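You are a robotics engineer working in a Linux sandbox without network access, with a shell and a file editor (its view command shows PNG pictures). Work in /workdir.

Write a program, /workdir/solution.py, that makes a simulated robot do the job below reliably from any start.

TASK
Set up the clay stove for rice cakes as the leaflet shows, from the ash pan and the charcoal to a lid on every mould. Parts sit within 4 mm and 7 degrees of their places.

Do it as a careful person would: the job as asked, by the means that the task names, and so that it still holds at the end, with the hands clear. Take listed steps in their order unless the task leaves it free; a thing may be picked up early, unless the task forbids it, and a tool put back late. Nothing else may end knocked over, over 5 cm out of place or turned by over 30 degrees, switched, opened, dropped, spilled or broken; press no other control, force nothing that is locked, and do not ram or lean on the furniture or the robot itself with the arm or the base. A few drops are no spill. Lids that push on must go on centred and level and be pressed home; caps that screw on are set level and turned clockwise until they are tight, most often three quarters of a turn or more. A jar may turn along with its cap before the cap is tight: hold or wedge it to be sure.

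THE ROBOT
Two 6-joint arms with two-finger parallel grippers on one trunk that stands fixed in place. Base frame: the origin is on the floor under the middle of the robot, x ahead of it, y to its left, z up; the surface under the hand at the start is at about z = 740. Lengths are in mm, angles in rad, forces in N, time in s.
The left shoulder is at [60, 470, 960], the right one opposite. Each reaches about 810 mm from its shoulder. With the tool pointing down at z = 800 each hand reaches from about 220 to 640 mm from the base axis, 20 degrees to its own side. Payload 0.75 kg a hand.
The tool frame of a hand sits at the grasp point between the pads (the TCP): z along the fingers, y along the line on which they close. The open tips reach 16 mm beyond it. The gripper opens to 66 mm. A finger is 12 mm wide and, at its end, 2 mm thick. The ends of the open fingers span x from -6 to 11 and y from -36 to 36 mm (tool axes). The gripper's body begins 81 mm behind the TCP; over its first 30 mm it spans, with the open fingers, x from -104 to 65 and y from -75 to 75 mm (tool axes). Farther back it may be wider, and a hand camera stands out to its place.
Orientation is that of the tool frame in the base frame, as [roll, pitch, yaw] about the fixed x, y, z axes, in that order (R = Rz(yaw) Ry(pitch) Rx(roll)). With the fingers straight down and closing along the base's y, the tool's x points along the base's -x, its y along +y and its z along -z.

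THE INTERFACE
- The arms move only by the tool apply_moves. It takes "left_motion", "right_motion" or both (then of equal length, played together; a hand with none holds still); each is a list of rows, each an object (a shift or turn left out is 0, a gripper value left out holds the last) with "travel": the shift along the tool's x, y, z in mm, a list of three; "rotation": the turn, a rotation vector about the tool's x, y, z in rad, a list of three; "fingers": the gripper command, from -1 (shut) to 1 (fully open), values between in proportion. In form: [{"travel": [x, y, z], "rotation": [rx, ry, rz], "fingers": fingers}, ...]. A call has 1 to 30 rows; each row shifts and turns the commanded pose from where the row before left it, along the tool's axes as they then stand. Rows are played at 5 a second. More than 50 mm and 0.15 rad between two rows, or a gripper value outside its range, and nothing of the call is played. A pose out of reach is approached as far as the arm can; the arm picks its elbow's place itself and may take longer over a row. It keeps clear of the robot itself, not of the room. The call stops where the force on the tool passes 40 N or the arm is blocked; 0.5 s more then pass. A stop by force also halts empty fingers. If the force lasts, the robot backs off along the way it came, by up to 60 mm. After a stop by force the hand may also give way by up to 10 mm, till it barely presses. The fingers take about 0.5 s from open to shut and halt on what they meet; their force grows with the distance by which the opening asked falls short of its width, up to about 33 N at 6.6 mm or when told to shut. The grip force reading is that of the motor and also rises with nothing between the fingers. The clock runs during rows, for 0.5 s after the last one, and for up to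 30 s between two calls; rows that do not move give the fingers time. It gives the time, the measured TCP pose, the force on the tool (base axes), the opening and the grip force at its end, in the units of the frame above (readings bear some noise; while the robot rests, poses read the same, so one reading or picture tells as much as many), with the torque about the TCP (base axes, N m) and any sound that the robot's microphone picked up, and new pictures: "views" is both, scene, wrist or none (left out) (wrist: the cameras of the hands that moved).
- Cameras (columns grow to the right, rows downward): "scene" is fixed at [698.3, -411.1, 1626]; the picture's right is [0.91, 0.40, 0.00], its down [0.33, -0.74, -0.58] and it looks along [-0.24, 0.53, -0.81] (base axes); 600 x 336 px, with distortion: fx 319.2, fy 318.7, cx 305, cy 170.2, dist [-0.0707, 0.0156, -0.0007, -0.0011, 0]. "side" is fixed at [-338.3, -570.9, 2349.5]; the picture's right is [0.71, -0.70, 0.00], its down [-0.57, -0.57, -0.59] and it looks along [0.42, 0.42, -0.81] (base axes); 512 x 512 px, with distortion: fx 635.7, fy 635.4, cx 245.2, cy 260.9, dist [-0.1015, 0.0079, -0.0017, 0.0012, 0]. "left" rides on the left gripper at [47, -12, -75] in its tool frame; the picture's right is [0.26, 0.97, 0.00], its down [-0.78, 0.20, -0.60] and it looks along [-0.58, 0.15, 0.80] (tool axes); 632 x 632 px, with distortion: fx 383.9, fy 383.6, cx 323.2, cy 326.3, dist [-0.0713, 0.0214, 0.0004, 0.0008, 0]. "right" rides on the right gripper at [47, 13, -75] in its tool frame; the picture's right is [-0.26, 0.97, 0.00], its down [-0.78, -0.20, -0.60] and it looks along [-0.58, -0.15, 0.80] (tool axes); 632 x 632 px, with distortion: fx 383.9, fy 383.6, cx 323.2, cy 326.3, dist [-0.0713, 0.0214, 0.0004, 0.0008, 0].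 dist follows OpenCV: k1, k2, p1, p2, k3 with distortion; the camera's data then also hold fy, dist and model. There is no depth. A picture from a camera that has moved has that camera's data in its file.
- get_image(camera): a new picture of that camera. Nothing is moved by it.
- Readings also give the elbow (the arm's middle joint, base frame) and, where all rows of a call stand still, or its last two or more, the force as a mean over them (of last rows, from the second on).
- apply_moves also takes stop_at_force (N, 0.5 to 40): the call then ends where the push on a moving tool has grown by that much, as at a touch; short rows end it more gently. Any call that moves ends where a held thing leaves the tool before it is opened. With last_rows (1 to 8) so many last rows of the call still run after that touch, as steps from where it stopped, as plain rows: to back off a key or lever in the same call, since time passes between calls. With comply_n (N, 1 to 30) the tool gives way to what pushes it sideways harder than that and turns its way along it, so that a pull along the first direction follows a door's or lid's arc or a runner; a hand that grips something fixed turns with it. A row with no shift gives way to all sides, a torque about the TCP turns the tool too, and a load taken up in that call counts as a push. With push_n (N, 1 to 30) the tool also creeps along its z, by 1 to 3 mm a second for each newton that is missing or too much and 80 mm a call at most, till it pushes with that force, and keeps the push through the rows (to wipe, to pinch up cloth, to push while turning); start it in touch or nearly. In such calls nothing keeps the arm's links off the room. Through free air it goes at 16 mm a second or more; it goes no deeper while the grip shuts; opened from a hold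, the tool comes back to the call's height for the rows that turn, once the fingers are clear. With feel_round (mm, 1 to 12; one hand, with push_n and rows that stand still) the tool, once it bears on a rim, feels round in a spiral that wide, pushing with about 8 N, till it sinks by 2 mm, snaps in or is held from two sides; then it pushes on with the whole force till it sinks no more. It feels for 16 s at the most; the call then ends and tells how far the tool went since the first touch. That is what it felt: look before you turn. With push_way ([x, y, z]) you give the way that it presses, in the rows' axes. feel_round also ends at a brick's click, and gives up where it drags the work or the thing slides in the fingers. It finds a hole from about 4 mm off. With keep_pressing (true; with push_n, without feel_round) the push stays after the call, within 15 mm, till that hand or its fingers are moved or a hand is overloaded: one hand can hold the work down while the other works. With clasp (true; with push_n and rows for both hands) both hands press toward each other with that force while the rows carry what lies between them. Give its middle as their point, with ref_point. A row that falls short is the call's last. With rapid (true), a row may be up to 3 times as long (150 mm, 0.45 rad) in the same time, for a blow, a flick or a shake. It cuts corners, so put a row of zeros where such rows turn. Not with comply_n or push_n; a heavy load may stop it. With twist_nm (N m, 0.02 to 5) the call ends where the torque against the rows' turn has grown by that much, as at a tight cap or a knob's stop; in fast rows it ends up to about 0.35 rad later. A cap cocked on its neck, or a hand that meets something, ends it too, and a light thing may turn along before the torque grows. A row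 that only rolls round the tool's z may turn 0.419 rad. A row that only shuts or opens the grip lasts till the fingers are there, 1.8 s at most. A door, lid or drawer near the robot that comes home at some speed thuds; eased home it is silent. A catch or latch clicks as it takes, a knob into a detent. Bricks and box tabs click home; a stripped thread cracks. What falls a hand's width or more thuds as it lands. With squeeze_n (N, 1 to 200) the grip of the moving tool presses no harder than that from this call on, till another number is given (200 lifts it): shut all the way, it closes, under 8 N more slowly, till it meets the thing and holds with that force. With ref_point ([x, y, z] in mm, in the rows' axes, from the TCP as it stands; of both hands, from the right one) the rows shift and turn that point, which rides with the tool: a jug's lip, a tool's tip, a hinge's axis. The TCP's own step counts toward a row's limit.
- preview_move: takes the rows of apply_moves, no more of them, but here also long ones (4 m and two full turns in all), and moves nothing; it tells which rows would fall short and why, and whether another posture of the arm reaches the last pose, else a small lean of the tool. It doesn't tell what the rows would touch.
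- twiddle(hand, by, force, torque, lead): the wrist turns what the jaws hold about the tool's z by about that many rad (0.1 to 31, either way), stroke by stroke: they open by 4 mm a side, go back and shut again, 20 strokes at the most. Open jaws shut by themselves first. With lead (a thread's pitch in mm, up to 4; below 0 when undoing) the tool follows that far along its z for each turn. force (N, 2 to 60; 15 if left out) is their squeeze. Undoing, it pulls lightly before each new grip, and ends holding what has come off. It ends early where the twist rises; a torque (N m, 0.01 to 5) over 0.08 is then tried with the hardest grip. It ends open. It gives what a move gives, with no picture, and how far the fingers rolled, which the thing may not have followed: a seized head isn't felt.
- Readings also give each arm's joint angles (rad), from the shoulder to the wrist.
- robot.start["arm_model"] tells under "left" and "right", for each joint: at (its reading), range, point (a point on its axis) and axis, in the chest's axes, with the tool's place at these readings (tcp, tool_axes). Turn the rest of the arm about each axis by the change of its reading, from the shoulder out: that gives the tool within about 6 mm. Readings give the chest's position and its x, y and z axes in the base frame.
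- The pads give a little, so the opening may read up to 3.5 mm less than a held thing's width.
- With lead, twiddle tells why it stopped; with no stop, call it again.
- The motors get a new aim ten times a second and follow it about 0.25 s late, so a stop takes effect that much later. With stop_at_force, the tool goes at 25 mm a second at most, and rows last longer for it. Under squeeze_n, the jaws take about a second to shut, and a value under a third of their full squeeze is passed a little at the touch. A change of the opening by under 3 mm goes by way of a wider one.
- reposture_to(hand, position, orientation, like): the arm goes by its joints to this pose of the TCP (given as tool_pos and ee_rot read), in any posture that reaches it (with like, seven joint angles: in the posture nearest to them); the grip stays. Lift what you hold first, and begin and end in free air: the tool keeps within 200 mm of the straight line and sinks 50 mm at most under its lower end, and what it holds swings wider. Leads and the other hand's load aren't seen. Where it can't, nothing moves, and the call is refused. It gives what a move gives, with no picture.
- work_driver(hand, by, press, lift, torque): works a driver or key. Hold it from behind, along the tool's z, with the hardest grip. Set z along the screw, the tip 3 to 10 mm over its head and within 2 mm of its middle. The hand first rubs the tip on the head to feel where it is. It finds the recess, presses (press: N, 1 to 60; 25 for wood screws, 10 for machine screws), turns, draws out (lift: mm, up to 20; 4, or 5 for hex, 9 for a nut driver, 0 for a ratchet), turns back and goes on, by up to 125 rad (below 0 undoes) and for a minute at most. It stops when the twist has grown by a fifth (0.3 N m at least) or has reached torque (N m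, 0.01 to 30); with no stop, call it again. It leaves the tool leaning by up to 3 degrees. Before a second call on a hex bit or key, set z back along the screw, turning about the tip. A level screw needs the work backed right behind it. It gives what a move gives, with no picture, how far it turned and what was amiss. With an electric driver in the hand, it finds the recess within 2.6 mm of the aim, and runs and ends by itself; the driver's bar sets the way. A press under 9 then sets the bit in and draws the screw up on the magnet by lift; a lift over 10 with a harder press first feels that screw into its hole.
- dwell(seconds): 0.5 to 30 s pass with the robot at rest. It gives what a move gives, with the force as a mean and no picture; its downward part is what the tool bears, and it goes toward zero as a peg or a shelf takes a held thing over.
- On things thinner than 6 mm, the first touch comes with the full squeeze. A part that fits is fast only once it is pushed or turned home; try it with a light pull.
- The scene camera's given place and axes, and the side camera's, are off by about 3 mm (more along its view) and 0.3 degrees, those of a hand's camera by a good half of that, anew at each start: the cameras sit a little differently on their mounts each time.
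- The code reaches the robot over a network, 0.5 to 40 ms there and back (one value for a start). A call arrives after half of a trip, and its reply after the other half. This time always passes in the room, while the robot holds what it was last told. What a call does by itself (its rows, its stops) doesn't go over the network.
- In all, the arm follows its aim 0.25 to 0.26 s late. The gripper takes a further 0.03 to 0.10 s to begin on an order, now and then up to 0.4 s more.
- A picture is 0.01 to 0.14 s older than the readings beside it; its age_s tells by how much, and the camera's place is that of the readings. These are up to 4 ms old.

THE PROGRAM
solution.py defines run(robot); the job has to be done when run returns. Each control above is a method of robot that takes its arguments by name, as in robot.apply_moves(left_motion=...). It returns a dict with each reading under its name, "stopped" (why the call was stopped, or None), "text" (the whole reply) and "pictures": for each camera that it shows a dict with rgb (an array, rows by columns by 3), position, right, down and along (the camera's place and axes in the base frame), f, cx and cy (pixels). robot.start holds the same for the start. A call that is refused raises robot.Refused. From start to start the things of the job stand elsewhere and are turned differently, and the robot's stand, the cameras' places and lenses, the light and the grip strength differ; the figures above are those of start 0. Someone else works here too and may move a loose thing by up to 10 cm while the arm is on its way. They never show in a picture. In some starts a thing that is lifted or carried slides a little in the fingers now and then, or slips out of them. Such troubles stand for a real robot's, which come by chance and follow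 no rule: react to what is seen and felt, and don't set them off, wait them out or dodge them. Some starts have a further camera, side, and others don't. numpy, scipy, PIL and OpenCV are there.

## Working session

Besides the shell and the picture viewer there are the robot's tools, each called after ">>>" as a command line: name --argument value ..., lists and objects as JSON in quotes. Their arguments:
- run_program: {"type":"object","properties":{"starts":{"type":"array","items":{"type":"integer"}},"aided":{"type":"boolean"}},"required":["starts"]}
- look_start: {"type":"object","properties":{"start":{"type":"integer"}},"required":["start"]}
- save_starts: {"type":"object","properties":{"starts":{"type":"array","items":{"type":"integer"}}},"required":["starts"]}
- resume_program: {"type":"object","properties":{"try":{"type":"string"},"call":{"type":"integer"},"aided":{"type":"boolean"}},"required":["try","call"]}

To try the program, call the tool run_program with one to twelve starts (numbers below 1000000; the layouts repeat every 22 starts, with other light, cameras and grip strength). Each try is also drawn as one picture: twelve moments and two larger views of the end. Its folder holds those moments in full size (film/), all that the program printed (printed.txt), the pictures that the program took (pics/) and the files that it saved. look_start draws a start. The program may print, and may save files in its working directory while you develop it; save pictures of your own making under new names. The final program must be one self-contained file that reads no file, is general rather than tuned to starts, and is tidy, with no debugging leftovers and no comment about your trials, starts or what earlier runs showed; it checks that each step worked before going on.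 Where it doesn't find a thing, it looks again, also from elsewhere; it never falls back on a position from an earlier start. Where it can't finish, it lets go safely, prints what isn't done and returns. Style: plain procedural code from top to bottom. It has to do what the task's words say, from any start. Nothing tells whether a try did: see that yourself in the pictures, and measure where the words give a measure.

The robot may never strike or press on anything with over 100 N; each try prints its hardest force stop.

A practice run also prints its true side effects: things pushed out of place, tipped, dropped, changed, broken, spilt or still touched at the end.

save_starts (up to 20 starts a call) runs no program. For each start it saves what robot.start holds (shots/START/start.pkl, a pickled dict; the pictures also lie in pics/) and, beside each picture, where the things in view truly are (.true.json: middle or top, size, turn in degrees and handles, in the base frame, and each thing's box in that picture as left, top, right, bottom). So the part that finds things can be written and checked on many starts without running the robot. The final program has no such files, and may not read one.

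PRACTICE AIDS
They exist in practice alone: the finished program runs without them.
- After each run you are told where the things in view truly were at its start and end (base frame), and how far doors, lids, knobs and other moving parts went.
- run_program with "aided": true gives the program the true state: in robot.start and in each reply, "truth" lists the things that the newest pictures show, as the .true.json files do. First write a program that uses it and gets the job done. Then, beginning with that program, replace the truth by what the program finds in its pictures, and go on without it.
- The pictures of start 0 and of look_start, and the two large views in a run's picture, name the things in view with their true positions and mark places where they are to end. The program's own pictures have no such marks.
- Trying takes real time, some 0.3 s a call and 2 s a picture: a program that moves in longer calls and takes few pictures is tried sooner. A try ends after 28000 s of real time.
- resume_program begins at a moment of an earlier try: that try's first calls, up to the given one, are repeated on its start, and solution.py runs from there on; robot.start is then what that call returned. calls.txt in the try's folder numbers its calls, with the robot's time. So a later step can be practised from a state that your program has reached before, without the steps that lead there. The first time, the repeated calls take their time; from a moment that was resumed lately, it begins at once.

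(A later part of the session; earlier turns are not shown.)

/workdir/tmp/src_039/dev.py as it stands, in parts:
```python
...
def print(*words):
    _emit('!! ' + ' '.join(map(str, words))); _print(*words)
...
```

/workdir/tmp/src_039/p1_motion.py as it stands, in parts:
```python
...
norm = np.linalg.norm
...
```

>>> run_program --starts '[205,206,207,208,209,210,211,212,213,214]'

```text
start 205: the program ran to its end; ended at 788 s after 494 calls; force stops 1, the hardest at 40 N; side effects: none; picture: runs/041_start205/film.png
truly, at the start (base frame, mm): clay stove middle [499.0, 285.0, 800.0], turned -90.0 degrees; ash pan middle [260.0, 596.0, 756.0], turned 3.0 degrees; charcoal basket middle [280.0, 810.0, 768.0], turned 9.0 degrees; mould plate middle [472.0, 689.0, 745.0], turned 89.0 degrees; clay mould middle [272.0, 111.0, 751.0], turned 93.0 degrees; mould lid middle [286.0, 10.0, 757.0], turned -61.0 degrees; clay mould middle [244.0, -94.0, 751.0], turned 97.0 degrees; mould lid middle [306.0, 385.0, 757.0], turned 112.0 degrees; clay mould middle [325.0, -101.0, 751.0], turned 102.0 degrees; mould lid middle [377.0, -189.0, 757.0], turned 62.0 degrees; clay mould middle [465.0, 63.0, 751.0], turned -90.0 degrees; mould lid middle [467.0, -170.0, 757.0], turned -168.0 degrees; clay mould middle [382.0, -8.0, 751.0], turned -161.0 degrees; mould lid middle [352.0, 108.0, 757.0], turned 95.0 degrees; clay mould middle [513.0, -28.0, 751.0], turned 84.0 degrees; mould lid middle [667.0, 55.0, 757.0], turned 91.0 degrees
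truly, at the end (base frame, mm): clay stove middle [520.0, 281.0, 800.0], turned -161.0 degrees; ash pan middle [497.0, 352.0, 764.0], turned -160.0 degrees; charcoal basket middle [521.0, 281.0, 812.0], turned -58.0 degrees; mould plate middle [521.0, 282.0, 857.0], turned 19.0 degrees; clay mould middle [521.0, 281.0, 861.0], turned 127.0 degrees; mould lid middle [454.0, 294.0, 884.0], turned -87.0 degrees; clay mould middle [454.0, 294.0, 861.0], turned -79.0 degrees; mould lid middle [522.0, 281.0, 884.0], turned 87.0 degrees; clay mould middle [476.0, 229.0, 861.0], turned 172.0 degrees; mould lid middle [476.0, 230.0, 884.0], turned 50.0 degrees; clay mould middle [565.0, 333.0, 861.0], turned -41.0 degrees; mould lid middle [589.0, 269.0, 884.0], turned -57.0 degrees; clay mould middle [498.0, 345.0, 861.0], turned -130.0 degrees; mould lid middle [498.0, 346.0, 884.0], turned 153.0 degrees; clay mould middle [542.0, 217.0, 861.0], turned 103.0 degrees; mould lid middle [542.0, 217.0, 884.0], turned 138.0 degrees
the left arm was stopped: stopped in row 5 (left hand): the held thing left the tool; the commanded pose is now the measured one
the fingers missed the mould
the mould is not where it was seen
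the left arm was stopped: stopped in row 8 (left hand): the held thing left the tool; the commanded pose is now the measured one
the left arm was stopped: stopped in row 10 (left hand): the held thing left the tool; the commanded pose is now the measured one
The stove is set up.

start 206: the program ran to its end; ended at 772 s after 463 calls; force stops 0; side effects: none; picture: runs/041_start206/film.png
truly, at the start (base frame, mm): clay stove middle [467.0, 348.0, 800.0], turned -92.0 degrees; ash pan middle [261.0, 509.0, 756.0], turned 10.0 degrees; charcoal basket middle [252.0, 721.0, 768.0], turned -67.0 degrees; mould plate middle [486.0, 700.0, 745.0], turned -106.0 degrees; clay mould middle [255.0, 325.0, 751.0], turned 30.0 degrees; mould lid middle [263.0, 78.0, 757.0], turned -63.0 degrees; clay mould middle [259.0, -74.0, 751.0], turned 155.0 degrees; mould lid middle [274.0, 225.0, 757.0], turned 90.0 degrees; clay mould middle [370.0, -35.0, 751.0], turned -163.0 degrees; mould lid middle [666.0, 83.0, 757.0], turned 101.0 degrees; clay mould middle [454.0, 159.0, 751.0], turned -70.0 degrees; mould lid middle [336.0, -232.0, 757.0], turned -103.0 degrees; clay mould middle [555.0, 26.0, 751.0], turned 15.0 degrees; mould lid middle [658.0, 243.0, 757.0], turned -128.0 degrees; clay mould middle [634.0, -77.0, 751.0], turned 100.0 degrees; mould lid middle [474.0, -159.0, 757.0], turned 96.0 degrees
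truly, at the end (base frame, mm): clay stove middle [464.0, 390.0, 800.0], turned -169.0 degrees; ash pan middle [452.0, 463.0, 764.0], turned -169.0 degrees; charcoal basket middle [464.0, 390.0, 812.0], turned -130.0 degrees; mould plate middle [464.0, 391.0, 857.0], turned 12.0 degrees; clay mould middle [464.0, 390.0, 861.0], turned 43.0 degrees; mould lid middle [413.0, 345.0, 884.0], turned -25.0 degrees; clay mould middle [477.0, 323.0, 861.0], turned -41.0 degrees; mould lid middle [464.0, 390.0, 884.0], turned 137.0 degrees; clay mould middle [529.0, 369.0, 861.0], turned -106.0 degrees; mould lid middle [516.0, 435.0, 884.0], turned 86.0 degrees; clay mould middle [413.0, 345.0, 861.0], turned -28.0 degrees; mould lid middle [401.0, 413.0, 884.0], turned -46.0 degrees; clay mould middle [516.0, 436.0, 861.0], turned 42.0 degrees; mould lid middle [529.0, 368.0, 884.0], turned -116.0 degrees; clay mould middle [400.0, 413.0, 861.0], turned -136.0 degrees; mould lid middle [451.0, 458.0, 884.0], turned -171.0 degrees
the left arm was stopped: stopped in row 6 (left hand): the held thing left the tool; the commanded pose is now the measured one
the left arm was stopped: stopped in row 5 (left hand): the held thing left the tool; the commanded pose is now the measured one
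The stove is set up.

start 207: the program ran to its end; ended at 667 s after 389 calls; force stops 0; side effects: none; picture: runs/041_start207/film.png
truly, at the start (base frame, mm): clay stove middle [490.0, 314.0, 800.0], turned -87.0 degrees; ash pan middle [294.0, 614.0, 756.0], turned 2.0 degrees; charcoal basket middle [294.0, 822.0, 768.0], turned -71.0 degrees; mould plate middle [485.0, 600.0, 745.0], turned -96.0 degrees; clay mould middle [235.0, 273.0, 751.0], turned 60.0 degrees; mould lid middle [356.0, 115.0, 757.0], turned -94.0 degrees; clay mould middle [319.0, -56.0, 751.0], turned 147.0 degrees; mould lid middle [257.0, 459.0, 757.0], turned 104.0 degrees; clay mould middle [342.0, 32.0, 751.0], turned -80.0 degrees; mould lid middle [280.0, -192.0, 757.0], turned -2.0 degrees; clay mould middle [469.0, 118.0, 751.0], turned -87.0 degrees; mould lid middle [431.0, -248.0, 757.0], turned -69.0 degrees; clay mould middle [451.0, -31.0, 751.0], turned -110.0 degrees; mould lid middle [586.0, 124.0, 757.0], turned -35.0 degrees; clay mould middle [569.0, 14.0, 751.0], turned -44.0 degrees; mould lid middle [668.0, -50.0, 757.0], turned -59.0 degrees
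truly, at the end (base frame, mm): clay stove middle [467.0, 316.0, 800.0], turned -34.0 degrees; ash pan middle [425.0, 254.0, 764.0], turned -34.0 degrees; charcoal basket middle [465.0, 316.0, 812.0], turned -152.0 degrees; mould plate middle [466.0, 316.0, 857.0], turned 146.0 degrees; clay mould middle [467.0, 316.0, 861.0], turned -140.0 degrees; mould lid middle [534.0, 312.0, 884.0], turned -67.0 degrees; clay mould middle [436.0, 377.0, 861.0], turned -173.0 degrees; mould lid middle [468.0, 317.0, 884.0], turned 84.0 degrees; clay mould middle [535.0, 312.0, 861.0], turned -41.0 degrees; mould lid middle [399.0, 322.0, 884.0], turned 43.0 degrees; clay mould middle [506.0, 373.0, 861.0], turned -78.0 degrees; mould lid middle [497.0, 255.0, 884.0], turned -17.0 degrees; clay mould middle [399.0, 322.0, 861.0], turned -41.0 degrees; mould lid middle [437.0, 377.0, 884.0], turned -25.0 degrees; clay mould middle [429.0, 259.0, 861.0], turned -9.0 degrees; mould lid middle [429.0, 260.0, 884.0], turned 59.0 degrees
The stove is set up.

start 208: the program ran to its end; ended at 717 s after 430 calls; force stops 0; side effects: none; picture: runs/041_start208/film.png
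truly, at the start (base frame, mm): clay stove middle [492.0, 319.0, 800.0], turned -91.0 degrees; ash pan middle [277.0, 556.0, 756.0], turned -25.0 degrees; charcoal basket middle [289.0, 733.0, 768.0], turned -88.0 degrees; mould plate middle [489.0, 611.0, 745.0], turned -91.0 degrees; clay mould middle [266.0, 103.0, 751.0], turned -14.0 degrees; mould lid middle [256.0, -26.0, 757.0], turned -45.0 degrees; clay mould middle [555.0, -135.0, 751.0], turned 89.0 degrees; mould lid middle [477.0, 81.0, 757.0], turned 55.0 degrees; clay mould middle [358.0, 97.0, 751.0], turned 122.0 degrees; mould lid middle [291.0, -167.0, 757.0], turned 12.0 degrees; clay mould middle [301.0, 252.0, 751.0], turned 75.0 degrees; mould lid middle [368.0, -26.0, 757.0], turned -12.0 degrees; clay mould middle [709.0, 188.0, 751.0], turned -15.0 degrees; mould lid middle [501.0, -42.0, 757.0], turned -83.0 degrees; clay mould middle [598.0, 29.0, 751.0], turned -91.0 degrees; mould lid middle [389.0, -204.0, 757.0], turned 90.0 degrees
truly, at the end (base frame, mm): clay stove middle [508.0, 344.0, 800.0], turned -150.0 degrees; ash pan middle [473.0, 409.0, 764.0], turned -150.0 degrees; charcoal basket middle [508.0, 345.0, 812.0], turned -148.0 degrees; mould plate middle [509.0, 344.0, 857.0], turned -150.0 degrees; clay mould middle [543.0, 403.0, 861.0], turned 61.0 degrees; mould lid middle [543.0, 403.0, 884.0], turned 14.0 degrees; clay mould middle [577.0, 343.0, 861.0], turned 108.0 degrees; mould lid middle [475.0, 402.0, 884.0], turned 85.0 degrees; clay mould middle [475.0, 403.0, 861.0], turned 167.0 degrees; mould lid middle [474.0, 285.0, 884.0], turned 57.0 degrees; clay mould middle [510.0, 345.0, 861.0], turned 105.0 degrees; mould lid middle [442.0, 343.0, 884.0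], turned 28.0 degrees; clay mould middle [475.0, 284.0, 861.0], turned -139.0 degrees; mould lid middle [543.0, 284.0, 884.0], turned -60.0 degrees; clay mould middle [442.0, 343.0, 861.0], turned -51.0 degrees; mould lid middle [576.0, 343.0, 884.0], turned 130.0 degrees
the fingers missed the mould
the mould is not where it was seen
The stove is set up.

start 209: the program ran to its end; ended at 886 s after 523 calls; force stops 1, the hardest at 40 N; side effects: none; picture: runs/041_start209/film.png
truly, at the start (base frame, mm): clay stove middle [465.0, 167.0, 800.0], turned -86.0 degrees; ash pan middle [270.0, 444.0, 756.0], turned 11.0 degrees; charcoal basket middle [281.0, 624.0, 768.0], turned -132.0 degrees; mould plate middle [497.0, 471.0, 745.0], turned -86.0 degrees; clay mould middle [278.0, 66.0, 751.0], turned -105.0 degrees; mould lid middle [304.0, -124.0, 757.0], turned 94.0 degrees; clay mould middle [561.0, -315.0, 751.0], turned -175.0 degrees; mould lid middle [271.0, 253.0, 757.0], turned -150.0 degrees; clay mould middle [276.0, -348.0, 751.0], turned 154.0 degrees; mould lid middle [271.0, -213.0, 757.0], turned 50.0 degrees; clay mould middle [386.0, -45.0, 751.0], turned -105.0 degrees; mould lid middle [401.0, -134.0, 757.0], turned 18.0 degrees; clay mould middle [494.0, -204.0, 751.0], turned 98.0 degrees; mould lid middle [654.0, -58.0, 757.0], turned -118.0 degrees; clay mould middle [511.0, -30.0, 751.0], turned -125.0 degrees; mould lid middle [637.0, -188.0, 757.0], turned 64.0 degrees
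truly, at the end (base frame, mm): clay stove middle [492.0, 156.0, 800.0], turned -169.0 degrees; ash pan middle [478.0, 229.0, 764.0], turned -169.0 degrees; charcoal basket middle [492.0, 156.0, 812.0], turned 150.0 degrees; mould plate middle [493.0, 156.0, 857.0], turned -168.0 degrees; clay mould middle [493.0, 155.0, 861.0], turned -79.0 degrees; mould lid middle [480.0, 223.0, 884.0], turned 121.0 degrees; clay mould middle [558.0, 135.0, 861.0], turned -88.0 degrees; mould lid middle [492.0, 156.0, 884.0], turned -122.0 degrees; clay mould middle [440.0, 110.0, 861.0], turned 150.0 degrees; mould lid middle [440.0, 110.0, 884.0], turned 93.0 degrees; clay mould middle [544.0, 202.0, 861.0], turned -48.0 degrees; mould lid middle [429.0, 177.0, 884.0], turned 39.0 degrees; clay mould middle [428.0, 176.0, 861.0], turned -175.0 degrees; mould lid middle [506.0, 88.0, 884.0], turned -9.0 degrees; clay mould middle [479.0, 222.0, 861.0], turned -67.0 degrees; mould lid middle [558.0, 135.0, 884.0], turned 152.0 degrees
The stove is set up.

start 210: the program ran to its end; ended at 729 s after 410 calls; force stops 0; side effects: none; picture: runs/041_start210/film.png
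truly, at the start (base frame, mm): clay stove middle [476.0, 306.0, 800.0], turned -88.0 degrees; ash pan middle [281.0, 325.0, 756.0], turned 176.0 degrees; charcoal basket middle [337.0, 806.0, 768.0], turned 6.0 degrees; mould plate middle [430.0, 594.0, 745.0], turned -180.0 degrees; clay mould middle [257.0, 173.0, 751.0], turned 173.0 degrees; mould lid middle [262.0, 31.0, 757.0], turned -92.0 degrees; clay mould middle [602.0, -84.0, 751.0], turned -17.0 degrees; mould lid middle [357.0, 120.0, 757.0], turned -90.0 degrees; clay mould middle [256.0, -211.0, 751.0], turned 79.0 degrees; mould lid middle [395.0, -245.0, 757.0], turned -20.0 degrees; clay mould middle [433.0, 124.0, 751.0], turned -89.0 degrees; mould lid middle [349.0, 22.0, 757.0], turned -56.0 degrees; clay mould middle [445.0, -4.0, 751.0], turned 115.0 degrees; mould lid middle [533.0, 116.0, 757.0], turned -87.0 degrees; clay mould middle [702.0, 239.0, 751.0], turned -27.0 degrees; mould lid middle [575.0, 35.0, 757.0], turned -16.0 degrees
truly, at the end (base frame, mm): clay stove middle [474.0, 347.0, 800.0], turned -45.0 degrees; ash pan middle [423.0, 293.0, 764.0], turned -45.0 degrees; charcoal basket middle [474.0, 346.0, 812.0], turned -54.0 degrees; mould plate middle [475.0, 347.0, 857.0], turned 135.0 degrees; clay mould middle [474.0, 347.0, 861.0], turned -172.0 degrees; mould lid middle [541.0, 329.0, 884.0], turned -47.0 degrees; clay mould middle [492.0, 281.0, 861.0], turned 58.0 degrees; mould lid middle [475.0, 347.0, 884.0], turned -60.0 degrees; clay mould middle [409.0, 365.0, 861.0], turned 110.0 degrees; mould lid middle [493.0, 281.0, 884.0], turned 41.0 degrees; clay mould middle [539.0, 329.0, 861.0], turned -59.0 degrees; mould lid middle [522.0, 395.0, 884.0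], turned -11.0 degrees; clay mould middle [522.0, 395.0, 861.0], turned 144.0 degrees; mould lid middle [459.0, 412.0, 884.0], turned -72.0 degrees; clay mould middle [458.0, 412.0, 861.0], turned -64.0 degrees; mould lid middle [426.0, 298.0, 884.0], turned -1.0 degrees
The stove is set up.

start 211: the program ran to its end; ended at 647 s after 369 calls; force stops 0; side effects: none; picture: runs/041_start211/film.png
truly, at the start (base frame, mm): clay stove middle [468.0, 268.0, 800.0], turned -88.0 degrees; ash pan middle [289.0, 505.0, 756.0], turned 0.0 degrees; charcoal basket middle [267.0, 712.0, 768.0], turned 165.0 degrees; mould plate middle [481.0, 597.0, 745.0], turned -86.0 degrees; clay mould middle [291.0, 202.0, 751.0], turned 95.0 degrees; mould lid middle [257.0, 13.0, 757.0], turned 80.0 degrees; clay mould middle [252.0, -85.0, 751.0], turned -87.0 degrees; mould lid middle [391.0, 80.0, 757.0], turned -91.0 degrees; clay mould middle [345.0, -10.0, 751.0], turned -94.0 degrees; mould lid middle [364.0, -191.0, 757.0], turned 180.0 degrees; clay mould middle [486.0, 83.0, 751.0], turned 2.0 degrees; mould lid middle [640.0, 33.0, 757.0], turned -171.0 degrees; clay mould middle [347.0, -102.0, 751.0], turned 77.0 degrees; mould lid middle [446.0, -80.0, 757.0], turned -28.0 degrees; clay mould middle [539.0, -17.0, 751.0], turned -112.0 degrees; mould lid middle [554.0, -178.0, 757.0], turned 89.0 degrees
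truly, at the end (base frame, mm): clay stove middle [474.0, 285.0, 800.0], turned -144.0 degrees; ash pan middle [432.0, 346.0, 764.0], turned -144.0 degrees; charcoal basket middle [474.0, 285.0, 812.0], turned 99.0 degrees; mould plate middle [475.0, 284.0, 857.0], turned -144.0 degrees; clay mould middle [475.0, 283.0, 861.0], turned -167.0 degrees; mould lid middle [502.0, 347.0, 884.0], turned 117.0 degrees; clay mould middle [407.0, 278.0, 861.0], turned 25.0 degrees; mould lid middle [436.0, 340.0, 884.0], turned -52.0 degrees; clay mould middle [501.0, 347.0, 861.0], turned -85.0 degrees; mould lid middle [515.0, 230.0, 884.0], turned -127.0 degrees; clay mould middle [435.0, 339.0, 861.0], turned 25.0 degrees; mould lid middle [446.0, 222.0, 884.0], turned 127.0 degrees; clay mould middle [447.0, 221.0, 861.0], turned 70.0 degrees; mould lid middle [407.0, 277.0, 884.0], turned -5.0 degrees; clay mould middle [514.0, 230.0, 861.0], turned -89.0 degrees; mould lid middle [543.0, 292.0, 884.0], turned 157.0 degrees
the left arm was stopped: stopped in row 8 (left hand): the held thing left the tool; the commanded pose is now the measured one
The stove is set up.

start 212: the program ran to its end; ended at 668 s after 362 calls; force stops 0; side effects: none; picture: runs/041_start212/film.png
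truly, at the start (base frame, mm): clay stove middle [455.0, 295.0, 800.0], turned -90.0 degrees; ash pan middle [290.0, 570.0, 756.0], turned -16.0 degrees; charcoal basket middle [281.0, 783.0, 768.0], turned -95.0 degrees; mould plate middle [506.0, 622.0, 745.0], turned -93.0 degrees; clay mould middle [253.0, 353.0, 751.0], turned 167.0 degrees; mould lid middle [310.0, -122.0, 757.0], turned -2.0 degrees; clay mould middle [268.0, 211.0, 751.0], turned -114.0 degrees; mould lid middle [355.0, 97.0, 757.0], turned -34.0 degrees; clay mould middle [266.0, -24.0, 751.0], turned -92.0 degrees; mould lid middle [368.0, -18.0, 757.0], turned 79.0 degrees; clay mould middle [462.0, 107.0, 751.0], turned -94.0 degrees; mould lid middle [467.0, -1.0, 757.0], turned -120.0 degrees; clay mould middle [663.0, 126.0, 751.0], turned -25.0 degrees; mould lid middle [557.0, -177.0, 757.0], turned -73.0 degrees; clay mould middle [676.0, 238.0, 751.0], turned 22.0 degrees; mould lid middle [576.0, -78.0, 757.0], turned 76.0 degrees
truly, at the end (base frame, mm): clay stove middle [455.0, 333.0, 800.0], turned -144.0 degrees; ash pan middle [411.0, 393.0, 764.0], turned -144.0 degrees; charcoal basket middle [454.0, 334.0, 812.0], turned -178.0 degrees; mould plate middle [455.0, 333.0, 857.0], turned -144.0 degrees; clay mould middle [455.0, 333.0, 861.0], turned -36.0 degrees; mould lid middle [428.0, 269.0, 884.0], turned 23.0 degrees; clay mould middle [482.0, 396.0, 861.0], turned -32.0 degrees; mould lid middle [482.0, 395.0, 884.0], turned 17.0 degrees; clay mould middle [414.0, 389.0, 861.0], turned -25.0 degrees; mould lid middle [415.0, 389.0, 884.0], turned 130.0 degrees; clay mould middle [387.0, 326.0, 861.0], turned -27.0 degrees; mould lid middle [387.0, 326.0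, 884.0], turned -98.0 degrees; clay mould middle [495.0, 278.0, 861.0], turned -20.0 degrees; mould lid middle [522.0, 340.0, 884.0], turned -7.0 degrees; clay mould middle [428.0, 270.0, 861.0], turned -43.0 degrees; mould lid middle [494.0, 277.0, 884.0], turned 128.0 degrees
the pan is not where it was seen
The stove is set up.

start 213: the program ran to its end; ended at 721 s after 454 calls; force stops 0; side effects: none; picture: runs/041_start213/film.png
truly, at the start (base frame, mm): clay stove middle [487.0, 246.0, 800.0], turned -91.0 degrees; ash pan middle [286.0, 441.0, 756.0], turned -167.0 degrees; charcoal basket middle [288.0, 706.0, 768.0], turned -103.0 degrees; mould plate middle [502.0, 583.0, 745.0], turned -97.0 degrees; clay mould middle [244.0, 300.0, 751.0], turned 171.0 degrees; mould lid middle [370.0, -59.0, 757.0], turned -163.0 degrees; clay mould middle [235.0, -91.0, 751.0], turned 14.0 degrees; mould lid middle [358.0, 43.0, 757.0], turned -104.0 degrees; clay mould middle [633.0, -175.0, 751.0], turned 121.0 degrees; mould lid middle [545.0, -297.0, 757.0], turned 146.0 degrees; clay mould middle [455.0, 64.0, 751.0], turned -86.0 degrees; mould lid middle [257.0, 77.0, 757.0], turned 15.0 degrees; clay mould middle [516.0, -15.0, 751.0], turned 12.0 degrees; mould lid middle [537.0, 70.0, 757.0], turned -90.0 degrees; mould lid middle [527.0, -113.0, 757.0], turned -119.0 degrees; clay mould middle [348.0, -154.0, 751.0], turned -145.0 degrees
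truly, at the end (base frame, mm): clay stove middle [447.0, 279.0, 800.0], turned -150.0 degrees; ash pan middle [412.0, 345.0, 764.0], turned -150.0 degrees; charcoal basket middle [447.0, 279.0, 812.0], turned -178.0 degrees; mould plate middle [447.0, 278.0, 857.0], turned -150.0 degrees; clay mould middle [446.0, 279.0, 861.0], turned -56.0 degrees; mould lid middle [414.0, 338.0, 884.0], turned -118.0 degrees; clay mould middle [413.0, 338.0, 861.0], turned 173.0 degrees; mould lid middle [481.0, 338.0, 884.0], turned -59.0 degrees; clay mould middle [515.0, 279.0, 861.0], turned 28.0 degrees; mould lid middle [515.0, 279.0, 884.0], turned -138.0 degrees; clay mould middle [481.0, 338.0, 861.0], turned -26.0 degrees; mould lid middle [448.0, 280.0, 884.0], turned 46.0 degrees; clay mould middle [380.0, 279.0, 861.0], turned 70.0 degrees; mould lid middle [380.0, 279.0, 884.0], turned -78.0 degrees; clay mould middle [481.0, 219.0, 861.0], turned 46.0 degrees; mould lid middle [412.0, 219.0, 884.0], turned -53.0 degrees
The stove is set up.

start 214: the program ran to its end; ended at 838 s after 509 calls; force stops 0; side effects: none; picture: runs/041_start214/film.png
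truly, at the start (base frame, mm): clay stove middle [441.0, 281.0, 800.0], turned -86.0 degrees; ash pan middle [243.0, 478.0, 756.0], turned 1.0 degrees; charcoal basket middle [284.0, 706.0, 768.0], turned 83.0 degrees; mould plate middle [487.0, 577.0, 745.0], turned -93.0 degrees; clay mould middle [248.0, 224.0, 751.0], turned 11.0 degrees; mould lid middle [271.0, 93.0, 757.0], turned -168.0 degrees; clay mould middle [343.0, -134.0, 751.0], turned -143.0 degrees; mould lid middle [523.0, -163.0, 757.0], turned -93.0 degrees; clay mould middle [325.0, -8.0, 751.0], turned -111.0 degrees; mould lid middle [393.0, -233.0, 757.0], turned -102.0 degrees; clay mould middle [645.0, 150.0, 751.0], turned -17.0 degrees; mould lid middle [417.0, 63.0, 757.0], turned -153.0 degrees; clay mould middle [446.0, -139.0, 751.0], turned -83.0 degrees; mould lid middle [626.0, -118.0, 757.0], turned 18.0 degrees; clay mould middle [541.0, 14.0, 751.0], turned -80.0 degrees; mould lid middle [442.0, -27.0, 757.0], turned 105.0 degrees
truly, at the end (base frame, mm): clay stove middle [436.0, 281.0, 800.0], turned -163.0 degrees; ash pan middle [414.0, 352.0, 764.0], turned -162.0 degrees; charcoal basket middle [435.0, 283.0, 812.0], turned 10.0 degrees; mould plate middle [435.0, 281.0, 857.0], turned -163.0 degrees; clay mould middle [434.0, 281.0, 861.0], turned 101.0 degrees; mould lid middle [480.0, 332.0, 884.0], turned -121.0 degrees; clay mould middle [370.0, 296.0, 861.0], turned -80.0 degrees; mould lid middle [455.0, 215.0, 884.0], turned -32.0 degrees; clay mould middle [482.0, 332.0, 861.0], turned -49.0 degrees; mould lid middle [391.0, 230.0, 884.0], turned -40.0 degrees; clay mould middle [390.0, 230.0, 861.0], turned -91.0 degrees; mould lid middle [415.0, 346.0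, 884.0], turned -121.0 degrees; clay mould middle [456.0, 215.0, 861.0], turned -37.0 degrees; mould lid middle [502.0, 265.0, 884.0], turned 64.0 degrees; clay mould middle [416.0, 346.0, 861.0], turned -63.0 degrees; mould lid middle [369.0, 296.0, 884.0], turned 133.0 degrees
The stove is set up.
```

```bash
cd /workdir; cmp solution.py tmp/solution_041.py && echo same; ls runs/041_start205 runs/041_start205/film; ls runs/041_start205/pics | tail -4; python -c "
from PIL import Image; import glob
for f in sorted(glob.glob('runs/041_start205/film/*'))[-4:]+['runs/041_start205/film.png']: print(f, Image.open(f).size if f.endswith('png') or f.endswith('jpg') else '')"; cat runs/041_start205/printed.txt | cut -c1-150; tail -3 runs/041_start205/calls.txt | cut -c1-200
```

```text
same
runs/041_start205:
calls.txt
film
film.png
pics
printed.txt
solution.py

runs/041_start205/film:
00_0s.png
01_48s.png
02_71s.png
03_104s.png
04_139s.png
05_201s.png
06_251s.png
07_346s.png
08_436s.png
09_600s.png
10_701s.png
11_788s.png
541_left.json
541_left.png
542_left.json
542_left.png
runs/041_start205/film/08_436s.png (640, 400)
runs/041_start205/film/09_600s.png (640, 400)
runs/041_start205/film/10_701s.png (640, 400)
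runs/041_start205/film/11_788s.png (640, 400)
runs/041_start205/film.png (1280, 1000)
the left arm was stopped: stopped in row 5 (left hand): the held thing left the tool; the commanded pose is now the measured one
the fingers missed the mould
the mould is not where it was seen
the left arm was stopped: stopped in row 8 (left hand): the held thing left the tool; the commanded pose is now the measured one
the left arm was stopped: stopped in row 10 (left hand): the held thing left the tool; the commanded pose is now the measured one
The stove is set up.
492 782.9 s apply_moves
493 786.9 s apply_moves
494 788.2 s apply_moves
```

```bash
cd /workdir/tmp; cat > meas.py <<'EOF'
# distances from the ideal places, from the end truth as told: stove x y yaw; pan x y yaw; basket x y; plate x y yaw; then the small parts
import numpy as np,sys
for line in sys.stdin:
    if not line.strip(): continue
    n,*v=line.split(); v=np.array(v,float); c=v[:2]; a=np.radians(v[2]); R=np.array([[np.cos(a),np.sin(a)],[-np.sin(a),np.cos(a)]])
    H=np.array([[0,0]]+[67.8*np.array([np.cos(x),np.sin(x)]) for x in np.radians(30+60*np.arange(6))])
    P=(v[11:].reshape(-1,2)-c)@R.T; e=np.linalg.norm(P[:,None]-H,axis=2)
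    print(n,'pan %.1f/%d'%(np.linalg.norm(R@(v[3:5]-c)-[0,-74.3]),v[5]-v[2]),'basket %.1f'%np.linalg.norm(v[6:8]-c),'plate %.1f/%d'%(np.linalg.norm(v[8:10]-c),(v[10]-v[2]+90)%180-90),'moulds %.1f'%e.min(1)[0::2].max(),'lids %.1f'%e.min(1)[1::2].max(),'holes',len(set(e.argmin(1)[0::2])),len(set(e.argmin(1)[1::2])))
EOF
python meas.py <<'EOF'
205 520 281 -161 497 352 -160 521 281 521 282 19 521 281 454 294 454 294 522 281 476 229 476 230 565 333 589 269 498 345 498 346 542 217 542 217
206 464 390 -169 452 463 -169 464 390 464 391 12 464 390 413 345 477 323 464 390 529 369 516 435 413 345 401 413 516 436 529 368 400 413 451 458
207 467 316 -34 425 254 -34 465 316 466 316 146 467 316 534 312 436 377 468 317 535 312 399 322 506 373 497 255 399 322 437 377 429 259 429 260
208 508 344 -150 473 409 -150 508 345 509 344 -150 543 403 543 403 577 343 475 402 475 403 474 285 510 345 442 343 475 284 543 284 442 343 576 343
209 492 156 -169 478 229 -169 492 156 493 156 -168 493 155 480 223 558 135 492 156 440 110 440 110 544 202 429 177 428 176 506 88 479 222 558 135
210 474 347 -45 423 293 -45 474 346 475 347 135 474 347 541 329 492 281 475 347 409 365 493 281 539 329 522 395 522 395 459 412 458 412 426 298
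211 474 285 -144 432 346 -144 474 285 475 284 -144 475 283 502 347 407 278 436 340 501 347 515 230 435 339 446 222 447 221 407 277 514 230 543 292
212 455 333 -144 411 393 -144 454 334 455 333 -144 455 333 428 269 482 396 482 395 414 389 415 389 387 326 387 326 495 278 522 340 428 270 494 277
213 447 279 -150 412 345 -150 447 279 447 278 -150 446 279 414 338 413 338 481 338 515 279 515 279 481 338 448 280 380 279 380 279 481 219 412 219
214 436 281 -163 414 352 -162 435 283 435 281 -163 434 281 480 332 370 296 455 215 482 332 391 230 390 230 415 346 456 215 502 265 416 346 369 296
EOF
cat > ends.py <<'EOF'
# the last-but-one hand picture of each try of a run, in one sheet
import sys,glob,cv2,numpy as np
ims=[]
for d in sorted(glob.glob(f'/workdir/runs/{sys.argv[1]}_start*')):
    f=sorted(p for p in glob.glob(d+'/pics/*.png') if 'left' in p or 'right' in p)[-2]
    im=cv2.imread(f)[::-1,::-1]; im=(255*(im/255.)**.75).astype(np.uint8); im=cv2.resize(im[150:,75:557],(380,380),interpolation=cv2.INTER_AREA)
    cv2.putText(im,d.split('start')[-1],(5,28),0,.9,(0,255,255),2); ims.append(im)
ims+=[np.zeros_like(ims[0])]*(-len(ims)%4)
cv2.imwrite('/workdir/tmp/m.png',np.vstack([np.hstack(ims[i:i+4]) for i in range(0,len(ims),4)]))
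EOF
python ends.py 041
```

```text
205 pan 1.4/1 basket 1.0 plate 1.4/0 moulds 1.0 lids 2.6 holes 6 6
206 pan 2.2/0 basket 0.0 plate 1.0/1 moulds 1.7 lids 1.4 holes 6 6
207 pan 0.6/0 basket 2.0 plate 1.0/0 moulds 1.3 lids 1.4 holes 6 6
208 pan 2.2/0 basket 1.0 plate 1.0/0 moulds 2.2 lids 2.1 holes 6 6
209 pan 0.2/0 basket 0.0 plate 1.0/1 moulds 2.2 lids 2.2 holes 6 6
210 pan 2.1/0 basket 1.0 plate 1.0/0 moulds 1.6 lids 2.6 holes 6 6
211 pan 1.9/0 basket 0.0 plate 1.4/0 moulds 2.2 lids 1.9 holes 6 6
212 pan 0.3/0 basket 1.4 plate 0.0/0 moulds 1.6 lids 2.1 holes 6 6
213 pan 2.7/0 basket 0.0 plate 1.0/0 moulds 1.3 lids 1.7 holes 6 6
214 pan 0.3/1 basket 2.2 plate 1.0/0 moulds 2.0 lids 2.6 holes 6 6
```

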